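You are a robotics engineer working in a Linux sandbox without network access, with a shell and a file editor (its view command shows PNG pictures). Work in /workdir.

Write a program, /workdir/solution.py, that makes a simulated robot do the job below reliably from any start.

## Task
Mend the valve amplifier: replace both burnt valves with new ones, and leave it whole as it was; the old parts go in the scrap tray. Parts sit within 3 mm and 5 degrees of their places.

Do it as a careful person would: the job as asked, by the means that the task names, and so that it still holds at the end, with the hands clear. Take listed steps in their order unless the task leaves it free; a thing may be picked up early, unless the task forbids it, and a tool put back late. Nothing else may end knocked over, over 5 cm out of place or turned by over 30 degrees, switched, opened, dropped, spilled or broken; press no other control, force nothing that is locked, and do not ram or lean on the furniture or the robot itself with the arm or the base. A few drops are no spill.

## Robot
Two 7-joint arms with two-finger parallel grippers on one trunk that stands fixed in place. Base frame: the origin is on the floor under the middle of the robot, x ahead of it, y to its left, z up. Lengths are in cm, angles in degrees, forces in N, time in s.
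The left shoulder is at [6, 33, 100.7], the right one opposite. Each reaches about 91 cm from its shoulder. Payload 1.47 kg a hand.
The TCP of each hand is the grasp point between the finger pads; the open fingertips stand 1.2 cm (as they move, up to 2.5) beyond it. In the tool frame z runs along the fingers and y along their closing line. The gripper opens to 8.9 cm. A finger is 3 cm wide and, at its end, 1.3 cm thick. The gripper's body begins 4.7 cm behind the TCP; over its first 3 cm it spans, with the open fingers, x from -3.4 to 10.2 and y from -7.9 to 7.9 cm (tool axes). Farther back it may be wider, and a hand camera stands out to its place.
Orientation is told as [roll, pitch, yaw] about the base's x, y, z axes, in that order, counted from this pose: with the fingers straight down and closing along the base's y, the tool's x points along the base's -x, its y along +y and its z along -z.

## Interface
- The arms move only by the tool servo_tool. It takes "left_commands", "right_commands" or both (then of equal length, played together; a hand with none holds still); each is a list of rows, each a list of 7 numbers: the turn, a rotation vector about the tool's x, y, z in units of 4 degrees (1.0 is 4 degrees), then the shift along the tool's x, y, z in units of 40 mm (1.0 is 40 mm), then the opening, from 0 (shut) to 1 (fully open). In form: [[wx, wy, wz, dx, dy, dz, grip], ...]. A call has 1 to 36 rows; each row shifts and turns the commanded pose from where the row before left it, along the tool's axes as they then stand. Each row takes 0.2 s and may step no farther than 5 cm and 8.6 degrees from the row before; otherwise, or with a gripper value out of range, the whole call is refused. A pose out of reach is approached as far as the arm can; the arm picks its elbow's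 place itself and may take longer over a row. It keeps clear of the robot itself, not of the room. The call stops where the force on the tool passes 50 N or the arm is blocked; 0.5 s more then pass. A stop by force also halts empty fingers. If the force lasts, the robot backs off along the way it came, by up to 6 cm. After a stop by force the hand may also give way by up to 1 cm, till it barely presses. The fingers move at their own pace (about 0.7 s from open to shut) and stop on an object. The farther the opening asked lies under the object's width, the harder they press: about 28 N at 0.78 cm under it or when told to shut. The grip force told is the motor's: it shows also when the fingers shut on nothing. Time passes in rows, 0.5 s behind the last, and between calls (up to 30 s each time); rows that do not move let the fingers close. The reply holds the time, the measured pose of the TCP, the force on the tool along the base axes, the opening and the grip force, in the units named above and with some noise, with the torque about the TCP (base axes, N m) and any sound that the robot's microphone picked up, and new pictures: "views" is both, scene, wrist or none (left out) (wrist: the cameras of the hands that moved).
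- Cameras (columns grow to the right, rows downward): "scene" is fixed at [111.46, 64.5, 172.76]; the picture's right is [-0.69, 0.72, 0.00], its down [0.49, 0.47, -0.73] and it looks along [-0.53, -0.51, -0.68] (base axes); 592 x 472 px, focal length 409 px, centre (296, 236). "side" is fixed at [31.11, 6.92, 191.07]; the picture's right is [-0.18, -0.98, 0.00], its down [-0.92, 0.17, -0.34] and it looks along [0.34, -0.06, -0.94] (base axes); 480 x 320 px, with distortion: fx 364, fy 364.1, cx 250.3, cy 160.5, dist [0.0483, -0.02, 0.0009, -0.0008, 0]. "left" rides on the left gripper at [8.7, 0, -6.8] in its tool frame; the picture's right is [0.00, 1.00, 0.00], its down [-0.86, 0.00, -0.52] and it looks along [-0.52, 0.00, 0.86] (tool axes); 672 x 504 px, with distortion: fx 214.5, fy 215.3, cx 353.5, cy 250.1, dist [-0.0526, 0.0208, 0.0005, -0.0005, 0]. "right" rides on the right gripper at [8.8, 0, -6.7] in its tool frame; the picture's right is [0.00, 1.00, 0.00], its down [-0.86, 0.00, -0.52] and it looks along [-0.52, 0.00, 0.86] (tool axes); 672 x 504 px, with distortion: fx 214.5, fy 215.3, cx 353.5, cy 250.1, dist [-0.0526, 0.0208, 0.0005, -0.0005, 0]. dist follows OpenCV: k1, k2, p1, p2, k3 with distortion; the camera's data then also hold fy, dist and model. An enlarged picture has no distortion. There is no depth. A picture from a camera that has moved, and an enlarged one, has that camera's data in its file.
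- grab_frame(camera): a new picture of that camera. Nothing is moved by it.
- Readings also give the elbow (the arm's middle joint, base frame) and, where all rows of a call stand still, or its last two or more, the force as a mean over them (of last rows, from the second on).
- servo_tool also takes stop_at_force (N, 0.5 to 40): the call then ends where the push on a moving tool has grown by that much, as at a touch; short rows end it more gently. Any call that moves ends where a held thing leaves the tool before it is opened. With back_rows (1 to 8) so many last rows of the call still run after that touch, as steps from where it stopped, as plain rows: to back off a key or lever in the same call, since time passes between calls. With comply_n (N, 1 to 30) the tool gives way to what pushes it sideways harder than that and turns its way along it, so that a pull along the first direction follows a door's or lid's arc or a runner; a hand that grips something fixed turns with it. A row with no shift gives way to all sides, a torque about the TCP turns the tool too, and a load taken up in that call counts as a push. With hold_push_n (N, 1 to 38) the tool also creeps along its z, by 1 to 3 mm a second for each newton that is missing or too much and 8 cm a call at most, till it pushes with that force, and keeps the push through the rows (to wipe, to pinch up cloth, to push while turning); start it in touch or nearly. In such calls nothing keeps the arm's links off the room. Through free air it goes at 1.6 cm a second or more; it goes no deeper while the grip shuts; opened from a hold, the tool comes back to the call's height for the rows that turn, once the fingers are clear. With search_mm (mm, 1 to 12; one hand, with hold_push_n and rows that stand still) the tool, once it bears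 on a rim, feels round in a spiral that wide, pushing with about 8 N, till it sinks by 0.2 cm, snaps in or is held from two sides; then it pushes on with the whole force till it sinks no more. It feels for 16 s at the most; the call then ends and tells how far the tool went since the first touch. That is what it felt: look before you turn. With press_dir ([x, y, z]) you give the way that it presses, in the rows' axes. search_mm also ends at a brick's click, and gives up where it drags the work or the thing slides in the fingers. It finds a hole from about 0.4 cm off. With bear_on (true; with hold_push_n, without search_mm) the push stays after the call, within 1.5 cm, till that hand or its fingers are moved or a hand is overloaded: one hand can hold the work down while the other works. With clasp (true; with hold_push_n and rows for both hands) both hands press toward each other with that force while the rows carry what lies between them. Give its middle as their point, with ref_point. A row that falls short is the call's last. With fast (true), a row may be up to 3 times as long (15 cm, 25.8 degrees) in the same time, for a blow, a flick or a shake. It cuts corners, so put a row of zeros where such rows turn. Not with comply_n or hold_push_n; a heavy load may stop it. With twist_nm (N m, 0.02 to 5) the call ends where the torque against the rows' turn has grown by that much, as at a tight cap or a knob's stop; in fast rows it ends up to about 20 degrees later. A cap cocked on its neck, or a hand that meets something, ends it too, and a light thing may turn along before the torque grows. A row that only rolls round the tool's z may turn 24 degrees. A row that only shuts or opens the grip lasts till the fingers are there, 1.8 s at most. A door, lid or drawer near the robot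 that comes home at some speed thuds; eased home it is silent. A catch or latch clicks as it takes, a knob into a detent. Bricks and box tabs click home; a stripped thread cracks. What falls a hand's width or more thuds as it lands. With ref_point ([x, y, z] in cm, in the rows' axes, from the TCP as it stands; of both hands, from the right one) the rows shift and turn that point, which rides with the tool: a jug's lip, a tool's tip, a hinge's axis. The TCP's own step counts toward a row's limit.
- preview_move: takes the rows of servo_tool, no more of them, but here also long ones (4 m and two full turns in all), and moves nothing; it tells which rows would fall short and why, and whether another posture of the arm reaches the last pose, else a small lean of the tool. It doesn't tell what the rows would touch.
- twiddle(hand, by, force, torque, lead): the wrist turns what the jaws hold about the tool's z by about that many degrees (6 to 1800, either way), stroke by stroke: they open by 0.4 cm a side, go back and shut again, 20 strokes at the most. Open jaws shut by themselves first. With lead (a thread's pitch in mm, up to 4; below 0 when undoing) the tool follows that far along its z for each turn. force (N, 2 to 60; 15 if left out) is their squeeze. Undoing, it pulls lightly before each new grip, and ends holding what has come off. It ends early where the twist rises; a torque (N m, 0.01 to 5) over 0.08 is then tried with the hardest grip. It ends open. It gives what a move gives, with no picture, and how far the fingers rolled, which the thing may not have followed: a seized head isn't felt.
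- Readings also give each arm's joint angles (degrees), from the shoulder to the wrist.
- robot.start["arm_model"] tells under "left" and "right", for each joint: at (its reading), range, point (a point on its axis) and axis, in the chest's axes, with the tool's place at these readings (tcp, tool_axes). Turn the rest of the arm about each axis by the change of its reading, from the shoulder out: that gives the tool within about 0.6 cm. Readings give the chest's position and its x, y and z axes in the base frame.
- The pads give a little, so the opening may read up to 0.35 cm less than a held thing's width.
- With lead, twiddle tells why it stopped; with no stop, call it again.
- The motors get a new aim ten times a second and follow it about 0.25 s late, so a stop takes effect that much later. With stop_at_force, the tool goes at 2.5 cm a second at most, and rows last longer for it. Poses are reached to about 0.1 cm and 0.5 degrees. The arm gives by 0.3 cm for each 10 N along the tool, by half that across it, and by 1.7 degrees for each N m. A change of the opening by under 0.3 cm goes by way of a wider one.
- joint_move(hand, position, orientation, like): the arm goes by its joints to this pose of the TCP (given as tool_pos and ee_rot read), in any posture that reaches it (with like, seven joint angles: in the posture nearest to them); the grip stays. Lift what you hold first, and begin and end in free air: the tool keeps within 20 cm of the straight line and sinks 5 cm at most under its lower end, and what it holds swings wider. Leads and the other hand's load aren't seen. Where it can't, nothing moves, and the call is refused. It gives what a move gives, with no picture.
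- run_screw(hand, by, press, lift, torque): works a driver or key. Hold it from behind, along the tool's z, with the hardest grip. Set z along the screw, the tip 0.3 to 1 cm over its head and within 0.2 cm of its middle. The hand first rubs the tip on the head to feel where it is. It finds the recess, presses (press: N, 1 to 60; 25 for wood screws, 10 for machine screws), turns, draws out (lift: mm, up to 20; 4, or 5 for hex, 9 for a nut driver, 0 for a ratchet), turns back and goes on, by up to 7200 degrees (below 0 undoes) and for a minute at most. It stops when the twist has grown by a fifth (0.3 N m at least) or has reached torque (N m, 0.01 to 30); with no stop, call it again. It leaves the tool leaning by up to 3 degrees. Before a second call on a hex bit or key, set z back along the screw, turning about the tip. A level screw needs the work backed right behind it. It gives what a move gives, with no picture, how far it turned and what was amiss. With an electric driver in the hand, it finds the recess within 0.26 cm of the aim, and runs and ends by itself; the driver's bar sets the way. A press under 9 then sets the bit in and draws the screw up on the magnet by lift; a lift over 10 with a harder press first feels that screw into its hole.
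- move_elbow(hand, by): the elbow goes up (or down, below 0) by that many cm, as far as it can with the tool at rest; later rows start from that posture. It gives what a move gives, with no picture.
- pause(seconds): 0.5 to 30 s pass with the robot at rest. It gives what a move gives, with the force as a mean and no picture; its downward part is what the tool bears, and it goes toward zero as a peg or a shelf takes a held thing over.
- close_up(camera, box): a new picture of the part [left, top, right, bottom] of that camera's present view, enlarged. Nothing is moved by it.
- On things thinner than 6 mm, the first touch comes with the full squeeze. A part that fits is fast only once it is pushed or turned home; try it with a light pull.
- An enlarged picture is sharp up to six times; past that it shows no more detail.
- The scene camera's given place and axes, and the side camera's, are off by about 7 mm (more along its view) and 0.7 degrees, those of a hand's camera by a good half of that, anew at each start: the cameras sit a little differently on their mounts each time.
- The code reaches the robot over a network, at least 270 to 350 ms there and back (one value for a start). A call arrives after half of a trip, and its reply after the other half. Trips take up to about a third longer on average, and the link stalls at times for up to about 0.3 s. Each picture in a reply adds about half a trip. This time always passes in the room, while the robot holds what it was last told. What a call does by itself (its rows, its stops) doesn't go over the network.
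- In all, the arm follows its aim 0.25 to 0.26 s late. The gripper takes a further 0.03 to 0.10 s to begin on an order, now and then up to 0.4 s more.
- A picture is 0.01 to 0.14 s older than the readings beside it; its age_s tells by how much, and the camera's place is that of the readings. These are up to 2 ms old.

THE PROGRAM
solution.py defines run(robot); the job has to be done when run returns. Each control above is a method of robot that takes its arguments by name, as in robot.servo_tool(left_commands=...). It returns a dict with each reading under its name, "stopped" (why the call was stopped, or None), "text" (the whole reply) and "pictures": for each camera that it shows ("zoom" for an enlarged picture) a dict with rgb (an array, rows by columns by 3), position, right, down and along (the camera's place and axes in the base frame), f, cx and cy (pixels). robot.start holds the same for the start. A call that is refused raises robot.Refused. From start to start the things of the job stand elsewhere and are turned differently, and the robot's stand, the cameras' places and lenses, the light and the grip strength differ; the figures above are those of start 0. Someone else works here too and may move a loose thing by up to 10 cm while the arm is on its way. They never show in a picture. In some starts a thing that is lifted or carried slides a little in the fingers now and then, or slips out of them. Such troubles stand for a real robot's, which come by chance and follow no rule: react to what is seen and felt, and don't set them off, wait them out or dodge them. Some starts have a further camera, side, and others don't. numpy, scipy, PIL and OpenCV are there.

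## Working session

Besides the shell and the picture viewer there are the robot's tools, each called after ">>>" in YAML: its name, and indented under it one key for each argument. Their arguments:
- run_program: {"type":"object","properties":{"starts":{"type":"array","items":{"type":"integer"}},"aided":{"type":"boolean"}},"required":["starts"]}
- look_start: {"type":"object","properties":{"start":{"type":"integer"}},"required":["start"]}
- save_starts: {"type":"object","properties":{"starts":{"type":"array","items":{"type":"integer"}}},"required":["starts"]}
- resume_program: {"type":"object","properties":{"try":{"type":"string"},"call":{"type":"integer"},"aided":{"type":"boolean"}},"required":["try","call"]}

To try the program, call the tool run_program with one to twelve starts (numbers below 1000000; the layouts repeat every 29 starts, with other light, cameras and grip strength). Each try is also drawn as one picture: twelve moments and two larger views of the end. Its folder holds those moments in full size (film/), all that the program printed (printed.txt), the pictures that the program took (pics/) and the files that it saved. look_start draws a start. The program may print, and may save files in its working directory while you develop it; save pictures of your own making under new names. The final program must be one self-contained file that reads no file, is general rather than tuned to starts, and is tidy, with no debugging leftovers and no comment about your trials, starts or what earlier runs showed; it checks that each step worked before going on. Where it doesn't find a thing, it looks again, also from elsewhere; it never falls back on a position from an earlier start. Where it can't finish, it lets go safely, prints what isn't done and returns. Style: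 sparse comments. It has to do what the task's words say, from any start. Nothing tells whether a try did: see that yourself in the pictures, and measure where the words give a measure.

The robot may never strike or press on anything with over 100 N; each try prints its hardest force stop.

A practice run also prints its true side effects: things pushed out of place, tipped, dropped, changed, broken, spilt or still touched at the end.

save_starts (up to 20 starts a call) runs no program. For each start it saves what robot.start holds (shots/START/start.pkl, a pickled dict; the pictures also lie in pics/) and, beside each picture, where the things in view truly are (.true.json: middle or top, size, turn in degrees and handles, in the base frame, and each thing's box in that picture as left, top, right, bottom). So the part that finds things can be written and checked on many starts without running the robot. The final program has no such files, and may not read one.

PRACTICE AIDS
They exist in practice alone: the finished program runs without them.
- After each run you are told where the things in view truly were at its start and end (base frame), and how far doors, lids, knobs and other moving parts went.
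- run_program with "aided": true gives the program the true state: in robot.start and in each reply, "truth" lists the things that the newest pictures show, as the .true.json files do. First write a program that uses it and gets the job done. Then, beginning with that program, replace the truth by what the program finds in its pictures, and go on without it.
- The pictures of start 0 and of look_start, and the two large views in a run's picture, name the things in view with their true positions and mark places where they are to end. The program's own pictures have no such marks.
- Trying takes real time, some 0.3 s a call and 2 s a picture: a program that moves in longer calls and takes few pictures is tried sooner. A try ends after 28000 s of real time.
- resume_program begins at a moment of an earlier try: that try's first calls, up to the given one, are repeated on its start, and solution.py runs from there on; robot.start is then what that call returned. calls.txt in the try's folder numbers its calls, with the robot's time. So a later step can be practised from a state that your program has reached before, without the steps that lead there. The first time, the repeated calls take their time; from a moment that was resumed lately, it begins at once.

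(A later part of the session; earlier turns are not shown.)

```bash
cd /workdir && cat src/a_geom.py src/b_arm.py
```

```text
"""Replace the two burnt power valves of the amplifier. Lengths in cm, angles in degrees."""
import copy
import itertools
from functools import cached_property, lru_cache, partial

import cv2
import numpy as np
from scipy import ndimage
from scipy.optimize import least_squares
from scipy.spatial.transform import Rotation

UP = np.array([0.0, 0.0, 1.0])
FINGERS_DOWN = np.diag([-1.0, 1.0, -1.0])
FULL_OPENING = 8.9


class Trouble(Exception):
    """A step did not work."""


# ---------------------------------------------------------------- geometry

def vec(*xs):
    return np.array(xs, float)


def norm(v):
    return float(np.linalg.norm(v))


def unit(v):
    return np.asarray(v, float) / np.linalg.norm(v, axis=-1, keepdims=True)


def spin(rotvec):
    """Rotation matrix of a rotation vector in radians."""
    return cv2.Rodrigues(np.asarray(rotvec, float))[0]


def turn_of(R):
    return Rotation.from_matrix(R).as_rotvec()


def yaw_matrix(deg):
    return spin(UP * np.radians(deg))


def heading(deg):
    return vec(np.cos(np.radians(deg)), np.sin(np.radians(deg)), 0)


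def azimuth(v):
    return float(np.degrees(np.arctan2(v[1], v[0])))


def angle(a, b):
    return float(np.degrees(np.arccos(np.clip(unit(a) @ unit(b), -1, 1))))


def wrap(deg):
    return (deg + 180) % 360 - 180


def leaning(az, lean):
    """Tool axes with the camera toward azimuth az and the fingers leaning that way."""
    s, c = np.sin(np.radians(lean)), np.cos(np.radians(lean))
    x, z = c * heading(az) + s * UP, s * heading(az) - c * UP
    return np.column_stack([x, np.cross(z, x), z])


class Pose:
    def __init__(self, p, R=None):
        self.p = np.array(p, float)
        self.R = np.eye(3) if R is None else np.array(R, float)

    def __call__(self, pts):
        return np.asarray(pts, float) @ self.R.T + self.p

    def __mul__(self, other):
        return Pose(self(other.p), self.R @ other.R)

    def inv(self):
        return Pose(-self.R.T @ self.p, self.R.T)

    def moved(self, d):
        return Pose(self.p + d, self.R)

    def raised(self, dz):
        return self.moved(dz * UP)

    def at_height(self, z):
        return self.raised(z - self.p[2])

    def toward(self, other, t):
        return Pose(self.p + t * (other.p - self.p), self.R @ spin(t * turn_of(self.R.T @ other.R)))

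    def turn_to(self, other):
        return np.degrees(norm(turn_of(self.R.T @ other.R)))

    @property
    def yaw(self):
        return azimuth(self.R[:, 0])

    @property
    def axis(self):
        return self.R[:, 2]

    @property
    def tilt(self):
        return angle(self.axis, UP)


ORIGIN = Pose((0, 0, 0))


def upright(p, yaw=0.0):
    return Pose(p, yaw_matrix(yaw))


def box_corners(lo, hi):
    return np.array(list(itertools.product(*zip(lo, hi))), float)


class Box:
    def __init__(self, pose, lo, hi):
        self.pose, self.lo, self.hi = pose, vec(*lo), vec(*hi)
        self.middle, self.reach = pose((self.lo + self.hi) / 2), norm(self.hi - self.lo) / 2

    def distance(self, pts):
        q = np.abs((pts - self.pose.p) @ self.pose.R - (self.lo + self.hi) / 2) - (self.hi - self.lo) / 2
        return np.linalg.norm(np.maximum(q, 0), axis=-1) + np.minimum(q.max(-1), 0)

    def corners(self):
        return self.pose(box_corners(self.lo, self.hi))

    def skin(self):
        axes = [np.linspace(a, b, int(np.ceil(b - a)) + 1) for a, b in zip(self.lo, self.hi)]
        pts = np.stack(np.meshgrid(*axes), -1).reshape(-1, 3)
        return self.pose(pts[(np.isclose(pts, self.lo) | np.isclose(pts, self.hi)).any(1)])


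class Rod(Box):
    """A cylinder about the z axis of a pose."""

    def __init__(self, pose, radius, z0, z1):
        super().__init__(pose, (-radius, -radius, z0), (radius, radius, z1))

    def distance(self, pts):
        d = (pts - self.pose.p) @ self.pose.R
        q = np.stack([np.hypot(d[..., 0], d[..., 1]) - self.hi[0],
                      np.maximum(self.lo[2] - d[..., 2], d[..., 2] - self.hi[2])], -1)
        return np.linalg.norm(np.maximum(q, 0), axis=-1) + np.minimum(q.max(-1), 0)

    def corners(self):
        rim = [self.hi[0] * heading(a) for a in range(0, 360, 30)]
        return self.pose([r + z * UP for r in rim for z in (self.lo[2], self.hi[2])])

    def skin(self):
        low, high = self.corners()[::2], self.corners()[1::2]
        return np.concatenate([low + t * (high - low) for t in np.linspace(0, 1, int(self.hi[2] - self.lo[2]) + 2)])


def finger_reach(opening):
    """How far the fingertips stand beyond the TCP."""
    return float(np.interp(opening, [0, 1.4, 3, 5, 7, FULL_OPENING], [2.4, 2.45, 2.4, 2.25, 1.85, 1.2]))


def finger_boxes(opening):
    w, tip = opening / 2, finger_reach(opening)
    one = [((-1.5, w, tip - 4.2), (1.5, w + 0.65, tip)),
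           ((-0.9, w, tip - 4.6), (0.9, w + 1.35, tip - 0.8)),
           ((-1.4, w, tip - 5.6), (1.4, w + 2.3, tip - 3.9)),
           ((-1.4, min(w + 0.3, 1.6), -5), (1.4, w + 3.5, tip - 5.2))]
    return one + [((lo[0], -hi[1], lo[2]), (hi[0], -lo[1], hi[2])) for lo, hi in one]


PALM = ((-3.4, -5.2, -17), (3.6, 5.2, -4.7))
KNUCKLES = ((-0.9, -8.8, -9.3), (0.9, 8.8, -4.4))
FITTINGS = [((7.6, -1.5, -10.3), (11.2, 1.5, -6.5)), ((3.6, -0.7, -13), (8.5, 0.7, -9)),
            ((-5.7, -2.5, -12.3), (-3, 2.5, -8.1))]


@lru_cache(maxsize=None)
def hand_skin(opening):
    return np.concatenate([Box(ORIGIN, *b).skin() for b in finger_boxes(opening) + [PALM, KNUCKLES] + FITTINGS])


def finger_drop(lean):
    """How far the shut fingers' lowest corner lies under the TCP."""
    return 2.45 * np.cos(np.radians(lean)) + 1.5 * abs(np.sin(np.radians(lean)))


# ---------------------------------------------------------------- arms

LINK_RADIUS = 5.0
WRIST = 24.7
STIFFNESS = vec(48, 48, 27)


class Arm:
    """One arm: its readings, its kinematics and its basic motions."""

    def __init__(self, robot, side, readings):
        self.robot, self.side, self.readings = robot, side, readings
        model = robot.start["arm_model"][side]
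        self.rest = np.array(model["at"], float)
        self.limits = np.array(model["range"], float)
        self.pivots = np.array(model["point"], float)
        self.axes = unit(np.array(model["axis"], float))
        self.flange = Pose(model["tcp"], Rotation.from_matrix(np.array(model["tool_axes"]).T).as_matrix())
        self.chest = np.array(robot.start["chest position"], float)
        self.shoulder = self.chest + self.pivots[0]
        self.aim = self.pose
        self.opening = min(self.width, FULL_OPENING)
        pic = robot.start["pictures"][side]
        self.camera = self.pose.inv() * View(pic).pose
        self.text = ""
        self.outward = np.sign(self.shoulder[1])
        # A wall stands close beside the right shoulder.
        self.elbow_room = max(self.swing(self.joints), 14.0) if side == "right" else 45.0

    def reading(self, name):
        return np.array(self.readings[f"{self.side}_{name}"], float)

    @property
    def pose(self):
        turn = Rotation.from_euler("xyz", self.reading("ee_rot"), degrees=True)
        return Pose(self.reading("tool_pos"), turn.as_matrix() @ FINGERS_DOWN)

    @property
    def width(self):
        return float(self.reading("grip_width"))

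    @property
    def joints(self):
        return self.reading("joint angles")

    def bearing(self, point):
        return azimuth(point - self.shoulder)

    def forward(self, q):
        """Tool pose, joint points and joint axes at joint angles q."""
        R, t, points, axes = np.eye(3), self.chest, [], []
        for pivot, axis, change in zip(self.pivots, self.axes, np.radians(q - self.rest)):
            points.append(R @ pivot + t)
            axes.append(R @ axis)
            R = R @ spin(axis * change)
            t = points[-1] - R @ pivot
        return Pose(t, R) * self.flange, np.array(points), np.array(axes)

    def solve(self, pose, seed):
        """Joint angles for a pose with the third joint kept as in seed; None if out of comfortable reach."""
        q, free = np.array(seed, float), [0, 1, 3, 4, 5, 6]
        for _ in range(40):
            tool, points, axes = self.forward(q)
            error = np.r_[pose.p - tool.p, 20 * turn_of(pose.R @ tool.R.T)]
            if norm(error) < 0.02:
                q[[0, 4, 6]] = wrap(q[[0, 4, 6]])
                inside = np.all(q > self.limits[:, 0] + 14) and np.all(q < self.limits[:, 1] - 14)
                return q if inside and q[3] > 43 and q[5] > 20 else None
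            J = np.vstack([np.cross(axes, tool.p - points).T, 20 * axes.T])[:, free]
            step = np.linalg.solve(J.T @ J + np.eye(6), J.T @ error)
            q[free] += np.degrees(step * min(1, 0.5 / np.abs(step).max()))
        return None

    def posture(self, pose):
        """Joint angles for a pose with the elbow straight up, or None."""
        mirror = np.sign(self.axes[0, 2])
        wrist = pose.p - WRIST * pose.axis
        if norm(wrist - self.shoulder) > 72:
            return None
        bearing = self.bearing(wrist)
        roll = wrap(-mirror * (azimuth(pose.R[:, 1]) + 90 - bearing))
        return self.solve(pose, [mirror * bearing, 10, 0, 95, 0, 75, roll])

    def tucked(self, pose, q):
        """Joint angles like q for the same pose, with the elbow drawn in from the wall where that helps."""
        other = self.solve(pose, q + 12 * np.eye(7)[2]) if self.side == "right" else None
        return other if other is not None and self.swing(other) < self.swing(q) else q

    def links(self, q):
        """Centres of balls that cover the links."""
        tool, points, axes = self.forward(q)
        chain = [points[1], points[2], points[3], points[4], points[6]]
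        balls = [a + t * (b - a) for a, b in zip(chain, chain[1:]) for t in (0.25, 0.5, 0.75, 1)]
        return np.array(balls + [points[3] - 6.5 * axes[3], points[6] - 8 * tool.axis])

    def swing(self, q):
        """How far the links stand out sideways beyond the shoulder."""
        return ((self.links(q)[:, 1] - self.shoulder[1]) * self.outward).max() + LINK_RADIUS

    def call(self, name, **arguments):
        reply = getattr(self.robot, name)(**arguments)
        self.readings.update({k: v for k, v in reply.items() if k.startswith(("left_", "right_"))})
        self.text = reply["text"]
        return reply

    def servo(self, rows, **options):
        return self.call("servo_tool", **{self.side + "_commands": rows}, **options)["stopped"]

    def row(self, turn=(0, 0, 0), shift=(0, 0, 0)):
        return [*(float(a) / 4 for a in np.degrees(turn)), *(float(d) / 4 for d in shift), self.opening / FULL_OPENING]

    def line(self, *goals, step=3.0, **options):
        """Go along straight lines through the goals; gives the reason of a stop, or None."""
        path = [self.aim]
        for goal in goals:
            last = path[-1]
            n = max(1, norm(goal.p - last.p) / step, last.turn_to(goal) / 6)
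            path += [last.toward(goal, t) for t in np.linspace(0, 1, int(np.ceil(n)) + 1)[1:]]
        for first in range(0, len(path) - 1, 36):
            part = path[first:first + 37]
            steps = [a.inv() * b for a, b in zip(part, part[1:])]
            stopped = self.servo([self.row(turn_of(s.R), s.p) for s in steps], **options)
            self.aim = part[-1]
            if stopped or norm(self.aim.p - self.pose.p) > 0.5 or self.aim.turn_to(self.pose) > 1.5:
                self.aim = self.pose
                return stopped or ("fell short" if norm(part[-1].p - self.pose.p) > 1.5 else None)
        return None

    def settle(self, goal):
        """Go to a pose nearby, and take up most of what is left over."""
        self.line(goal, step=1.5)
        if norm(goal.p - self.pose.p) > 0.08 or goal.turn_to(self.pose) > 0.3:
            self.line(self.aim.toward(self.aim * self.pose.inv() * goal, 0.8))
            self.aim = goal

    def press(self, force, **options):
        """Push straight down."""
        down = (self.pose.R.T @ -UP).tolist()
        stopped = self.servo([self.row()] * 3, hold_push_n=force, press_dir=down, **options)
        self.ease()
        return stopped

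    def nudge(self, shift):
        """Shift the aim a little; gives the force on the tool then."""
        self.servo([self.row(shift=self.pose.R.T @ shift)] + [self.row()] * 3)
        return self.reading("contact_force")

    def ease(self):
        """Give way till the tool no longer presses."""
        force, R = self.reading("contact_force"), self.pose.R
        for _ in range(6):
            if norm(force) > 1.5:
                force = self.nudge(R @ np.clip(R.T @ force / STIFFNESS, -1, 1))
        self.aim = self.pose

    def jump(self, pose, q):
        """Go to a pose by the joints."""
        angles = Rotation.from_matrix(pose.R @ FINGERS_DOWN).as_euler("xyz", degrees=True)
        stopped = self.call("joint_move", hand=self.side, position=pose.p.tolist(), orientation=angles.tolist(),
                            like=np.asarray(q).tolist())["stopped"]
        self.aim = self.pose if stopped else pose
        return stopped

    def grip(self, opening):
        self.opening = opening
        if abs(self.width - opening) > 0.4:
            self.servo([self.row()])

    def look(self):
        return View(self.call("grab_frame", camera=self.side)["pictures"][self.side], self)

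    def zoom(self, points, margin=1.15):
        """An enlarged picture that shows the points."""
        wide = View(self.robot.start["pictures"][self.side])
        wide.pose = self.pose * self.camera
        uv, size = wide.project(points), vec(*wide.size)
        scale = np.clip((np.ptp(uv, axis=0) * margin / size).max(), 1 / 6, 1)
        half = size * scale / 2
        centre = np.clip((uv.min(0) + uv.max(0)) / 2, half, size - half)
        box = np.round(np.r_[centre - half, centre + half]).astype(int).tolist()
        return View(self.call("close_up", camera=self.side, box=box)["pictures"]["zoom"], self)

    def eye_pose(self, target, distance, az, lean):
        """The tool pose from which the camera sees the target in its middle."""
        R = leaning(az, lean)
        return Pose(target - R @ (self.camera.p + distance * self.camera.axis), R)
```

```bash
cd /workdir && cat src/c_view.py src/d_cal.py src/dev.py; cat fp.py; cat dry.py; cat an.py
```

```text
# ---------------------------------------------------------------- pictures

class View:
    """A picture with its camera; for a hand's camera also the hand as it stood."""

    def __init__(self, pic, arm=None):
        self.rgb = np.asarray(pic["rgb"])[..., :3]
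        self.size = self.rgb.shape[1::-1]
        self.focal = vec(pic["f"], pic.get("fy", pic["f"]))
        self.centre = vec(pic["cx"], pic["cy"]) - 0.5
        self.dist = np.array(pic.get("dist", np.zeros(5)), float)
        axes = np.column_stack([pic["right"], pic["down"], pic["along"]])
        self.pose = Pose(pic["position"], Rotation.from_matrix(axes).as_matrix())
        self.free = np.ones(self.rgb.shape[:2], np.uint8)
        self.tool, self.fields = None, {}
        if arm:
            self.tool, self.pose = arm.pose, arm.pose * arm.camera
            hand = self.cover([Box(self.tool, *b) for b in finger_boxes(arm.width) + [PALM, KNUCKLES]])
            self.free = 1 - cv2.dilate(hand, np.ones((2 * int(self.focal[0] / 70) + 1,) * 2))

    @cached_property
    def tints(self):
        """Saturation toward red, and hue from red (0) to yellow (1)."""
        r, g, b = np.moveaxis(cv2.GaussianBlur(self.rgb.astype(np.float32), (0, 0), 0.7), -1, 0)
        return (r - b) / (r + 8), (g - b) / (np.abs(r - b) + 8)

    @cached_property
    def wood_tint(self):
        sat, hue = self.tints
        likely = (sat > 0.55) & (hue > 0.25) & (hue < 0.5) & (self.rgb[..., 0] > 60) & (self.rgb[..., 0] < 240)
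        if likely.sum() < 500:
            return 0.8, 0.37, 180.0
        return np.median(sat[likely]), np.median(hue[likely]), np.median(self.rgb[likely, 0])

    @cached_property
    def wood(self):
        """Where the bare desk shows, from 0 to 1."""
        (sat, hue), (sat0, hue0, _) = self.tints, self.wood_tint
        red = cv2.GaussianBlur(self.rgb[..., 0], (0, 0), 0.7)
        around = cv2.morphologyEx(red, cv2.MORPH_CLOSE, np.ones((int(self.focal[0] / 20),) * 2))
        glare = np.clip((red - 235.0) / 12, 0, 1)
        warm = (sat > (0.72 - 0.5 * glare) * sat0) & (hue > hue0 - 0.12) & (hue < hue0 + 0.1 + 0.4 * glare)
        return (warm & (red > 0.7 * around)).astype(np.float32)

    @cached_property
    def odd(self):
        """Where something small is darker or greyer than what is around it, from 0 to 1."""
        image = cv2.GaussianBlur(self.rgb.astype(np.float32), (0, 0), 0.7)
        kernel = np.ones((int(self.focal[0] / 6),) * 2)
        drops = [1 - layer / cv2.morphologyEx(layer, cv2.MORPH_CLOSE, kernel)
                 for layer in (image[..., 0] + 10, np.maximum(image[..., 0] - image[..., 2], 0) + 15)]
        return np.clip((np.maximum(*drops) - 0.25) / 0.35, 0, 1)

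    @cached_property
    def red(self):
        sat, hue = self.tints
        return ((sat > 0.45) & (hue < 0.19)).astype(np.float32)

    def project(self, pts):
        c = (np.asarray(pts, float) - self.pose.p) @ self.pose.R
        depth = np.maximum(c[..., 2], 0.3)
        x, y = c[..., 0] / depth, c[..., 1] / depth
        if self.dist.any():
            k1, k2, p1, p2, k3 = self.dist
            r2 = np.minimum(x * x + y * y, 5)
            g = 1 + r2 * (k1 + r2 * (k2 + r2 * k3))
            x, y = x * g + 2 * p1 * x * y + p2 * (r2 + 2 * x * x), y * g + 2 * p2 * x * y + p1 * (r2 + 2 * y * y)
        return np.stack([x, y], -1) * self.focal + self.centre

    def cover(self, solids):
        """Mask of the pixels that the solids cover."""
        mask = np.zeros(self.rgb.shape[:2], np.uint8)
        for solid in solids:
            corners = solid.corners()
            pts = np.concatenate([corners + t * (c - corners) for c in corners for t in (0.2, 0.5)] + [corners])
            pts = pts[(pts - self.pose.p) @ self.pose.axis > 0.5]
            if len(pts) > 2:
                hull = cv2.convexHull(np.clip(self.project(pts), -2e4, 2e4).round().astype(np.int32))
                cv2.fillConvexPoly(mask, hull, 1)
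        return mask

    def sample(self, image, pts):
        return pick(image, self.project(pts))

    def without(self, solids):
        """The same picture, with what the solids cover left out."""
        view = copy.copy(self)
        view.free, view.fields = self.free * (1 - cv2.dilate(self.cover(solids), np.ones((5, 5)))), {}
        return view

    def showing(self, solids):
        """The same picture, with what the solids cover taken as in front of the hand."""
        view = copy.copy(self)
        view.free, view.fields = self.free | cv2.dilate(self.cover(solids), np.ones((5, 5))), {}
        return view

    def edges(self, blur):
        """Edge directions (as doubled angles, of length up to 1), spread over blur pixels; and the map's scale."""
        octave = max(0, round(2 * np.log2(blur)))
        if octave not in self.fields:
            size = tuple(int(n / max(1, 2 ** (octave / 2 - 1))) for n in self.size)
            scale = vec(*size) / self.size
            image = cv2.resize(np.sqrt(self.rgb + np.float32(4)), size, interpolation=cv2.INTER_AREA)
            image = cv2.GaussianBlur(image, (0, 0), 0.8)
            slope = cv2.Sobel(image, -1, 1, 0, scale=1 / 8) + 1j * cv2.Sobel(image, -1, 0, 1, scale=1 / 8)
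            doubled = (slope ** 2).sum(-1)
            power, across = np.abs(doubled) + 1e-6, np.exp(0.5j * np.angle(doubled))
            level, here = np.log(power), np.moveaxis(np.indices(size[::-1])[::-1], 0, -1)
            ahead, behind = (pick(level, here + k * np.dstack([across.real, across.imag])) for k in (1, -1))
            ridge = np.clip(1 - np.abs(ahead - behind) / np.maximum(4 * level - 2 * ahead - 2 * behind, 1e-6), 0, 1)
            field = doubled * ridge / (power + 0.1) * cv2.resize(self.free, size, interpolation=cv2.INTER_NEAREST)
            sigma = 2 ** (octave / 2) * scale[0]
            field = cv2.GaussianBlur(np.dstack([field.real, field.imag]).astype(np.float32), (0, 0), sigma) * sigma * 2.7
            self.fields[octave] = field / (1 + (field ** 2).sum(-1, keepdims=True) ** 2) ** 0.25, scale
        return self.fields[octave]

    def response(self, dashes, blur):
        """How well short line pieces lie on edges, from -1 to 1 each; blur is in cm."""
        depth = np.median((dashes[..., 0, :] - self.pose.p) @ self.pose.axis)
        field, scale = self.edges(blur * self.focal[0] / max(depth, 5))
        uv = self.project(dashes)
        dx, dy = np.moveaxis(uv[..., 1, :] - uv[..., 0, :], -1, 0)
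        found = pick(field, (uv[..., 0, :] + 0.5) * scale - 0.5)
        return (found[..., 0] * (dy * dy - dx * dx) - found[..., 1] * 2 * dx * dy) / (dx * dx + dy * dy + 1e-12)


def pick(image, uv):
    """Values of an image at pixel positions of any shape; zero outside."""
    flat = np.asarray(uv, np.float32).reshape(-1, 2)
    padded = np.pad(flat, ((0, -len(flat) % 1024), (0, 0))).reshape(-1, 1024, 2)
    values = cv2.remap(image, padded, None, cv2.INTER_LINEAR).reshape(-1, *image.shape[2:])
    return values[:len(flat)].reshape(np.shape(uv)[:-1] + image.shape[2:])


def grid(xs, ys, z):
    return np.stack(np.broadcast_arrays(xs[:, None], ys[None, :], float(z)), -1)


def gather(views, name, pts):
    """A colour class at points in each view; NaN where a view doesn't see the point."""
    layers = []
    for view in views:
        uv, ray = view.project(pts), pts - view.pose.p
        seen = (pick(view.free, uv) > 0) & (ray @ view.pose.axis > 5) & (-ray[..., 2] > 0.45 * np.linalg.norm(ray, axis=-1))
        layers.append(np.where(seen, pick(getattr(view, name), uv), np.nan))
    return np.array(layers)


def mean_seen(layers, unseen=0.0):
    count = np.isfinite(layers).sum(0)
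    return np.where(count > 0, np.nansum(layers, 0) / np.maximum(count, 1), unseen).astype(np.float32)


def best_block(inside, xs, ys, size, band=3.0):
    """The middle of the block of this size that is best filled and best set off, and how well it is."""
    cell = xs[1] - xs[0]
    inner, outer = (ndimage.uniform_filter(inside, [round((s + 2 * b) / cell) for s in size], mode="nearest")
                    for b in (0, band))
    share = size[0] * size[1] / ((size[0] + 2 * band) * (size[1] + 2 * band))
    score = inner - (outer - share * inner) / (1 - share)
    i, j = np.unravel_index(score.argmax(), score.shape)
    return vec(xs[i], ys[j], 0), float(score[i, j])


def grain(view, pts):
    """The wood grain at points of the desk, and where it is seen well."""
    wood = view.wood.astype(np.uint8) * view.free
    level = np.log(view.sample(view.rgb.astype(np.float32).sum(-1), pts) + 10)
    fine = cv2.GaussianBlur(level, (0, 0), 0.8) - cv2.GaussianBlur(level, (0, 0), 3)
    ray = pts - view.pose.p
    steep = np.linalg.norm(ray, axis=-1) < 1.6 * np.abs(ray[..., 2])
    good = cv2.erode(((view.sample(wood, pts) > 0) & (np.abs(fine) < 0.08) & steep).astype(np.uint8), np.ones((9, 9)))
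    return fine * good, good


def patch_shift(patch, area):
    """Where a patch lies in an area, from its middle, with a weight matrix; None if that is unclear."""
    fit = cv2.matchTemplate(area, patch, cv2.TM_CCOEFF_NORMED)
    i, j = np.unravel_index(fit.argmax(), fit.shape)
    if fit[i, j] < 0.6 or min(i, j) == 0 or max(i, j) == len(fit) - 1:
        return None
    f = fit[i - 1:i + 2, j - 1:j + 2].astype(float)
    slope = vec(f[2, 1] - f[0, 1], f[1, 2] - f[1, 0]) / 2
    twist = (f[2, 0] + f[0, 2] - f[2, 2] - f[0, 0]) / 4
    bend = np.array([[2 * f[1, 1] - f[2, 1] - f[0, 1], twist], [twist, 2 * f[1, 1] - f[1, 2] - f[1, 0]]])
    if np.linalg.eigvalsh(bend)[0] < 0.01:
        return None
    return vec(i, j) - len(fit) // 2 + np.linalg.solve(bend, slope), np.linalg.cholesky(bend).T


def calibrate(arm, views, centre):
    """Correct the camera's mounting till the desk's grain agrees in all views; gives the desk's height."""
    cell, half, height = 0.125, 16, centre[2]
    xs, ys = centre[0] + np.arange(-18, 30, cell), centre[1] + np.arange(-40, 76, cell)
    for reach in (15, 4):
        maps, m, matches = [grain(v, grid(xs, ys, height)) for v in views], half + reach, []
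        for (a, (fine_a, good_a)), (b, (fine_b, good_b)) in itertools.combinations(enumerate(maps), 2):
            both = cv2.blur((good_a * good_b).astype(np.float32), (2 * half + 1,) * 2)
            for i, j in itertools.product(range(m, len(xs) - m, 24), range(m, len(ys) - m, 24)):
                found = both[i, j] > 0.8 and patch_shift(fine_a[i - half:i + half + 1, j - half:j + half + 1],
                                                         fine_b[i - m:i + m + 1, j - m:j + m + 1])
                if found:
                    p = vec(xs[i], ys[j], height)
                    rays = [views[a].pose.inv()(p), views[b].pose.inv()(p + cell * vec(*found[0], 0))]
                    matches.append(((a, b), rays, found[1]))
        if len(matches) < 60:
            raise Trouble("too little of the desk is in view to check the camera")
        pairs, rays, weights = map(np.array, zip(*matches))
        eyes, turns = np.array([v.pose.p for v in views])[pairs], np.array([v.pose.R for v in views])[pairs]

        def mismatch(x):
            eye, way = eyes + turns @ x[:3], np.einsum("nkij,nkj->nki", turns, rays @ spin(x[3:6] / 40).T)
            hit = eye + way * (height + x[6] - eye[..., 2:]) / way[..., 2:]
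            return np.r_[np.einsum("nij,nj->ni", weights, (hit[:, 0] - hit[:, 1])[:, :2]).ravel() / 0.02, x / 0.4]

        x = np.zeros(7)
        for scale in (8, 1):
            x = least_squares(mismatch, x, loss="cauchy", f_scale=scale).x
        arm.camera, height = arm.camera * Pose(x[:3], spin(x[3:6] / 40)), height + x[6]
        for view in views:
            view.pose = view.tool * arm.camera
    return height


import pickle as _pk, time as _tm
np.set_printoptions(precision=2, suppress=True, linewidth=170)
_S = {'truth': [], 'n': 0, 'replies': [], 'log': None, 't': 0}
def things(r, name): return [t for t in r.get('truth', []) if t['name'] == name and 'centre' in t]
def _w(s):
    if _S['log'] is None: _S['log'] = open(_S.get('path', 'log.txt'), 'w')
    _S['log'].write(s + '\n'); _S['log'].flush()
def _err(part, pose):
    name = {'new valve': 'power valve', 'cage': 'valve cage', 'amplifier': 'valve amplifier'}.get(part.name, part.name)
    mid = pose((0, 0, {'valve cage': 5.72, 'valve amplifier': 5.83, 'scrap tray': 1.5}.get(name, 0)))
    ts = things(_S, name)
    if not ts: return ''
    t = min(ts, key=lambda t: norm(t['centre'] - mid))
    return ' ERR %s true yaw %s tilt %s' % (mid - t['centre'], t['yaw'], t['tilt'])
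def note(tag, pose=None, *more, part=None):
    w = '' if pose is None else '%s yaw %.1f tilt %.1f az %.0f' % (pose.p, pose.yaw, pose.tilt, azimuth(pose.axis))
    e = _err(part, pose or part.pose) if part else ''
    _w('# %s %s %s%s' % (tag, w, ' '.join(str(round(float(m), 2) if isinstance(m, (float, np.floating)) else m) for m in more), e))
_call0 = Arm.call
def _call(self, name, **k):
    try: r = _call0(self, name, **k)
    except Exception as e:
        _w('   REFUSED %s %s' % (name, str(e)[:200])); raise
    _S['n'] += 1
    if r.get('truth'):
        _S['truth'] = r['truth']
        for t in r['truth']:
            if t['name'] in ('power valve', 'burnt valve', 'valve cage', 'scrap tray', 'valve holder', 'valve amplifier', 'small valve') and 'centre' in t:
                old = _S.setdefault('seen', {}).setdefault(t['name'], [])
                if not any(norm(np.subtract(t['centre'], c)) < 0.5 for c in old):
                    old.append(t['centre'])
                    if _S['n'] > 45 and norm(t['centre'] - self.pose.p) > 7: _w('# TRUTH %s %s yaw %s tilt %s' % (t['name'], t['centre'], t['yaw'], t['tilt']))
    _S['replies'].append((name, k, {a: ({c: {x: y for x, y in p.items() if x != 'rgb'} for c, p in b.items()} if a == 'pictures' else b) for a, b in r.items()}))
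    if name not in ('grab_frame', 'close_up'):
        rows = k.get(self.side + '_commands', [])
        opt = {a: b for a, b in k.items() if a in ('stop_at_force', 'hold_push_n', 'search_mm')}
        extra = [l for l in r['text'].split('\n') if any(x in l for x in ('heard', 'leant', 'short', 'went', 'sank', 'felt'))]
        P = self.pose
        _w('%4d t%.0f %s %s%s %s az %.0f tl %.0f w %.2f F%s J3 %.0f J7 %.0f sw %.1f %s %s %s' % (_S['n'], r['time_s'], self.side[0].upper(), name[:5], len(rows) or '', P.p, azimuth(P.R[:, 1]) + 90, 180 - P.tilt, self.width,
           np.round(self.reading('contact_force')).astype(int), self.joints[2], self.joints[6], self.swing(self.joints), opt or '', ('TOUCH' if 'changed by as much' in (r['stopped'] or '') else (r['stopped'] or '')[:110]), ' | '.join(extra)[:200]))
    else: _w('%4d pic %s' % (_S['n'], name))
    return r
Arm.call = _call
if 'Job' in globals():
    _run0 = run
    def run(robot):
        t0 = _tm.process_time()
        try: _run0(robot)
        finally:
            _w('cpu %.0f s' % (_tm.process_time() - t0))
            if 'path' not in _S: _pk.dump({'start': robot.start, 'replies': _S['replies']}, open('replay.pkl', 'wb'))
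import lib,rp,pickle,util,sys,time,glob
from lib import *
lib._S['path']='/tmp/fp.log'
def expose(rgb,g):
    if g==1: return rgb
    return np.clip(rgb*g,0,255).astype(np.uint8)
def surveys(run,gain=1,most=10):
    rb=rp.Replay(run); job=Job(rb); V={job.left:[],job.right:[]}
    for i in sorted(rb.file):
        n,k,r=rb.replies[i]
        if n!='grab_frame' or sum(map(len,V.values()))>=most: break
        h=job.left if k['camera']=='left' else job.right
        h.readings.update({a:b for a,b in rb.replies[i-1][2].items() if a.startswith(('left_','right_'))}); r=rb.reply(i); h.readings.update({a:b for a,b in r.items() if a.startswith(('left_','right_'))})
        p=r['pictures'][h.side]; V[h].append(View(dict(p,rgb=expose(p['rgb'],gain)),h))
    n=int(run.split('start')[1])%29; T=util.truth(n); c=[t for t in T if t['name']=='valve cage'][0]['centre']
    return job,V,vec(c[0]+3.2,c[1],75),[t for t in T if t['name']=='power valve']
"""Kinematic dry run with stubbed vision: checks planning and logic."""
import lib, pickle, util, sys, time, io, contextlib
from lib import *
class Stop(BaseException): pass
class Dummy:
    pose=Pose((0,0,500))
    def without(s,*a): return s
    showing=without
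class Sim:
    class Refused(Exception): pass
    def __init__(s,n,seed=None,lying=0.0,events=0.0):
        s.start=pickle.load(open(f'shots/{n}/start.pkl','rb')); s.rng=np.random.default_rng(seed); s.events=events
        s.rd={k:v for k,v in s.start.items() if k.startswith(('left_','right_'))}
        s.arms={a:Arm(s,a,s.rd) for a in('left','right')}; s.pose={a:h.pose for a,h in s.arms.items()}; s.q={a:h.joints for a,h in s.arms.items()}
        s.w={'left':8.88,'right':8.88}; s.load={'left':None,'right':None}; s.n=0; s.warn={}; s.pics=0; s.sw0=s.arms['right'].swing(s.q['right']); s.maxsw=0; s.log=[]
        T=util.truth(n); get=lambda nm:[t for t in T if t['name']==nm]
        c=get('valve cage')[0]['centre']; A=s.A=vec(c[0]+3.2,c[1],75); amp=upright(A)
        s.amp=Amp('amp',amp); s.tray=Tray('tray',upright(A+(-1.8,-24.5,0))); s.cage=Cage('cage',amp*Pose((ROW,0,5.5)))
        s.burnt=[BurntValve('burnt',upright(amp((ROW,y,SEATED)))) for y in SOCKETS]
        s.new=[Valve('new',upright(t['centre']) if t['tilt']<45 else Valve.lying(vec(*t['centre'][:2],75),{0:-5,24:85,27:190}[n%29])[0]) for t in get('power valve')]
        h=get('valve holder'); s.holder=Box(upright((*h[0]['centre'][:2],75),h[0]['yaw']) if h else upright(A+(-6,25,0),-90),(-6.5,-3,0),(6.5,3,2.6))
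        s.fixed=[s.holder,Box(Pose(A),(19,36,0),(40,56,11)),Box(Pose(A),(20,57,0),(45,85,7)),Box(Pose(A),(-15,82,0),(30,110,10))]
        s.wall=A[1]-46.5
        for v in s.new:
            if s.rng.random()<lying: s.displace(v,lie=True)
    def parts(s): return [s.amp,s.tray,s.cage]+s.burnt+s.new
    def displace(s,part,lie=False,r=10):
        for _ in range(200):
            p=part.pose.p+s.rng.uniform(2,r)*heading(s.rng.uniform(0,360))
            if lie: P=Valve.lying(vec(*p[:2],75),s.rng.uniform(0,360))[0]
            else: P=Pose(p,yaw_matrix(s.rng.uniform(-20,20))@part.pose.R)
            pts=P(part.skin); others=[x for o in s.parts() if o is not part for x in o.solids]+s.fixed
            if pts[:,0].min()>s.A[0]-14.5 and pts[:,1].min()>s.A[1]-37.5 and pts[:,0].max()<s.A[0]+20 and min(x.distance(pts).min() for x in others)>1.0 and not (part is not s.tray and s.tray.holds(p)):
                if part is s.tray:
                    for v in s.burnt:
                        if part.holds(v.pose.p): v.pose=P*part.pose.inv()*v.pose
                part.pose=P; s.log.append(f'moved {part.name} {(P.p-s.A)[:2]} az {azimuth(P.axis):.0f}'); return
    def flag(s,k,v): s.warn[k]=min(s.warn.get(k,9e9),round(float(v),2))
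    def check(s,a,contact=False):
        P=s.pose[a]; L=s.load[a]; hand=P(hand_skin(round(s.w[a],1))); arm=s.arms[a]
        for o in s.parts():
            if L and o is L[0]: continue
            for x in o.solids:
                if norm(x.middle-P.p)<x.reach+20:
                    g=x.distance(hand).min()
                    if g<-0.1 and not(o is s.cage and g>-0.15): s.flag(f'hand {a[0]}/{o.name}',g)
                    if L and not(o is s.amp or (L[0] is s.cage and o in s.burnt+s.new and norm((s.cage.pose.p-s.amp.pose((ROW,0,0)))[:2])<1.5)):
                        g=x.distance(L[0].pose(L[0].skin)).min()
                        if g<0: s.flag(f'load {L[0].name}/{o.name}',g)
        for x in s.fixed:
            g=x.distance(hand).min()
            if g<0.1: s.flag('hand/fixed',g)
        if hand[:,2].min()<75.1: s.flag('hand/desk',hand[:,2].min()-75)
        if a=='right':
            sw=arm.swing(s.q[a]); s.maxsw=max(s.maxsw,sw)
            room=-33-s.wall-sw
            if room<1.0 and sw>s.sw0+0.2: s.flag('wall',room)
            if hand[:,1].min()-s.wall<1.5: s.flag('hand/wall',hand[:,1].min()-s.wall)
        o='left' if a=='right' else 'right'
        g=Box(s.pose[o],(-6,-9,-25),(11,9,2.5)).distance(np.vstack([hand,arm.links(s.q[a])])).min()
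        if g<4: s.flag('other hand',g)
    def reply(s,stopped=None):
        s.n+=1
        if s.n>900: raise Stop
        r={'text':'','stopped':stopped,'time_s':0}
        for a in s.pose:
            r[a+'_tool_pos']=s.pose[a].p; r[a+'_ee_rot']=Rotation.from_matrix(s.pose[a].R@FINGERS_DOWN).as_euler('xyz',degrees=True)
            r[a+'_grip_width']=s.w[a]; r[a+'_joint angles']=s.q[a]; r[a+'_contact_force']=np.zeros(3)
        return r
    def rest(s,part):
        p=part.pose.p; loc=s.amp.pose.inv()(p)
        if part is s.cage: return 80.5 if abs(loc[0])<7 and abs(loc[1])<13 else 75
        if any(norm(loc[:2]-(ROW,y))<0.4 for y in SOCKETS): return 75+SEATED
        return (79.5 if part.stands else 76.55)+0.4*np.all(np.abs(s.tray.pose.inv()(p)[:2])<(7,6))
    def maybe_move(s,a):
        if s.events and s.rng.random()<s.events:
            c=[p for p in [s.tray,s.cage]+s.new if not any(L and L[0] is p for L in s.load.values()) and p.corners[:,2].min()<75.5 and 6<norm((p.pose.p-s.pose[a].p)[:2])<25]
            if c: s.displace(c[s.rng.integers(len(c))])
    def servo_tool(s,left_commands=None,right_commands=None,stop_at_force=None,**k):
        a='left' if left_commands else 'right'; rows=left_commands or right_commands; arm=s.arms[a]
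        assert 1<=len(rows)<=36
        for r in rows:
            assert norm(r[3:6])*4<=5 and norm(r[:3])*4<=8.6 and 0<=r[6]<=1,r
            P=s.pose[a]=s.pose[a]*Pose(4*np.array(r[3:6]),spin(np.radians(4*np.array(r[:3]))))
            seed=s.q[a].copy(); seed[2]*=0.9; q=arm.solve(P,seed)
            if q is None: s.flag(f'reach {a[0]}',-1); s.log.append(f'reach {P.p} {s.q[a].round()}')
            else: s.q[a]=q
            want=r[6]*8.9; L=s.load[a]
            if L:
                L[0].pose=P*L[1]
                if want>L[0].width: s.load[a]=None; s.w[a]=want; s.flag('drop',-(L[0].pose.p[2]-s.rest(L[0]))) if L[0].pose.p[2]-s.rest(L[0])>0.3 else None
                elif stop_at_force and L[0].pose.p[2]<s.rest(L[0]):
                    s.pose[a]=P.raised(s.rest(L[0])-L[0].pose.p[2]); L[0].pose=s.pose[a]*L[1]; return s.reply('touch')
            else:
                s.w[a]=want
                for o in [s.cage]+s.burnt+s.new:
                    if want<o.width and min(x.distance(P([(0,0,1),(0,0,2.3),(-1.2,0,2.2),(1.2,0,2.2)])).min() for x in (o.solids if o is not s.cage else o.solids[3:4]))<0 and (o is s.cage or norm((s.cage.pose.p-o.pose.p)[:2])>9):
                        s.load[a]=(o,P.inv()*o.pose); s.w[a]=o.width; s.log.append(f'grasp {o.name} tilt {o.pose.tilt:.0f} az {azimuth(P.R[:,1])+90:.0f} lean {180-P.tilt:.0f}'); break
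            s.check(a)
        if len(rows)>8: s.maybe_move(a)
        return s.reply()
    def joint_move(s,hand,position,orientation,like):
        arm=s.arms[hand]; q0=s.q[hand]; q1=np.array(like)
        for t in np.linspace(0,1,12)[1:]:
            s.q[hand]=q0+t*(q1-q0); s.pose[hand]=arm.forward(s.q[hand])[0]; s.check(hand)
        s.pose[hand]=Pose(position,Rotation.from_euler('xyz',orientation,degrees=True).as_matrix()@FINGERS_DOWN); s.maybe_move(hand)
        return s.reply()
    def pause(s,seconds): return s.reply()
def stub(s):
    def pic(*a,**k): s.pics+=1; return Dummy()
    Hand.look_at_tray=lambda h:h.bench.tray.offset(s.tray.pose)<2; Arm.look=pic; Arm.zoom=pic; Hand.holds_fast=lambda h:True
    lib.calibrate=lambda *a:75.0; lib.best_views=lambda v,*a:v
    def match(outline,pose):
        c=[p for p in s.parts() if (p.outline is outline if not callable(outline) else (callable(p.outline) and p.outline==outline))]
        return min(c,key=lambda p:norm(p.pose.p-pose.p))
    def fit(views,outline,pose,spread,fine=0):
        t=match(outline,pose); T=t.pose
        if isinstance(t,Valve):
            ax=np.cross(pose.axis,T.axis); T=Pose(T.p,spin(unit(ax)*np.radians(angle(pose.axis,T.axis)))@pose.R if norm(ax)>1e-6 else pose.R)
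        ok=norm(T.p-pose.p)<max(spread[:3])+0.2 and T.turn_to(pose)<max(spread[3:])+2
        return (T,0.7) if ok else (pose,0.1)
    lib.fit=fit; lib.quality=lambda v,o,p,*a:fit(v,o,p,(0.1,)*6)[1]
    Bench.spot_amp=lambda b,v:s.A+(1.5,-1.5,0); Bench.find_amp=lambda b,*a:s.amp.pose; Bench.find_tray=lambda b,*a:s.tray.pose; Bench.find_cage=lambda b,*a:s.cage.pose
    def find_valves(b,views,kind,middle,radius,*skip):
        for v in s.burnt+s.new:
            if type(v) is kind and norm((v.pose.p-middle)[:2])<radius and min(x.distance(v.pose.p) for x in b.solids(*skip))>0.5: yield v.pose
    Bench.find_valves=find_valves
    def map_desk(b,views):
        g=b.level(1); d=g-s.A; b.bare=(d[...,0]>-15.3)&(d[...,1]>-38)&(d[...,0]<45)&(d[...,1]<85); b.clutter[:]=0
        cord=(d[...,0]>11.5)&(d[...,1]<32)&(d[...,1]>-22)&((np.round(d[...,0]*2)%12)<2); b.bare&=~cord; b.clutter[cord]=0.8
        for x in s.fixed:
            dist=x.distance(g); b.bare&=dist>0.3; b.clutter[dist<0.8]=3 if x is s.holder else 12
        b.clutter[s.holder.distance(g)<-0.9]=3; b.clutter[Box(s.holder.pose,(-4.5,-1.5,0),(4.5,1.5,3)).distance(g)<0]=6.5
    Bench.map_desk=map_desk
def dry(n,verbose=False,**k):
    lib._S['path']='/tmp/dry.log'; lib.note=lambda *a,**k:None; Arm.call=lib._call0
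    s=Sim(n,**k); stub(s); out=io.StringIO(); t=time.time()
    with contextlib.redirect_stdout(out):
        try: Job(s).run()
        except Stop: print('TOO LONG')
    ok=all(s.tray.holds(v.pose.p) for v in s.burnt) and all(min(norm(v.pose.p-s.amp.pose((ROW,y,SEATED))) for v in s.new)<0.2 for y in SOCKETS) and norm(s.cage.pose.p-s.amp.pose((ROW,0,5.5)))<0.2
    lines=out.getvalue().strip().split('\n'); msgs=list(dict.fromkeys(lines[:-1]))
    print(n,'OK ' if ok else 'BAD',s.A[:2],'calls',s.n,'pics',s.pics,'%.0fs'%(time.time()-t),s.warn or '',msgs or '',[l for l in s.log if 'tilt 9' in l or 'moved' in l] if not ok else '',flush=True)
    if verbose: print('\n'.join(s.log[:40]))
    return s
if __name__=='__main__':
    k=eval('dict(%s)'%sys.argv[2]) if len(sys.argv)>2 else {}
    for n in eval(sys.argv[1]): dry(n,**dict(dict(seed=n),**k))
import sys,re,glob,numpy as np
for d in sys.argv[1:]:
    L=open(d+'/log.txt').read().split('\n')
    sc={}; err={}; odd=[]; sw=0; F=0
    for l in L:
        if l.startswith('# !!') or 'REFUSED' in l: odd.append(l[:150])
        m=re.match(r'# (locate \w+|in hand \w+|amp|tray|find \w+) .*?az -?\d+ (\[[^\]]*\]|[-\d.]+)',l)
        if m:
            v=max(map(float,m.group(2).strip('[]').split())); sc.setdefault(m.group(1),[]).append(v)
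        m2=re.search(r'ERR \[([^\]]*)\]',l)
        if m and m2:
            e=np.array(m2.group(1).split(),float); err.setdefault(m.group(1),[]).append(np.hypot(*e[:2]))
        m=re.search(r' R .*sw ([\d.]+)',l)
        if m: sw=max(sw,float(m.group(1)))
        m=re.search(r'F\[([^\]]*)\]',l)
        if m:
            f=np.linalg.norm(np.array(m.group(1).split(),float))
            if f>12 and 'hold_push' not in l and 'stop_at' not in l: odd.append(re.sub(' +',' ',l)[:120])
        if re.search('heard|short|leant',l): odd.append(re.sub(' +',' ',l)[:220])
    print(d,L[-2],'swing',sw)
    print('   ',{k:(min(v),round(float(max(err.get(k,[0]))),2)) for k,v in sc.items()})
    for o in odd[:int(12)]: print('    ',o)
```

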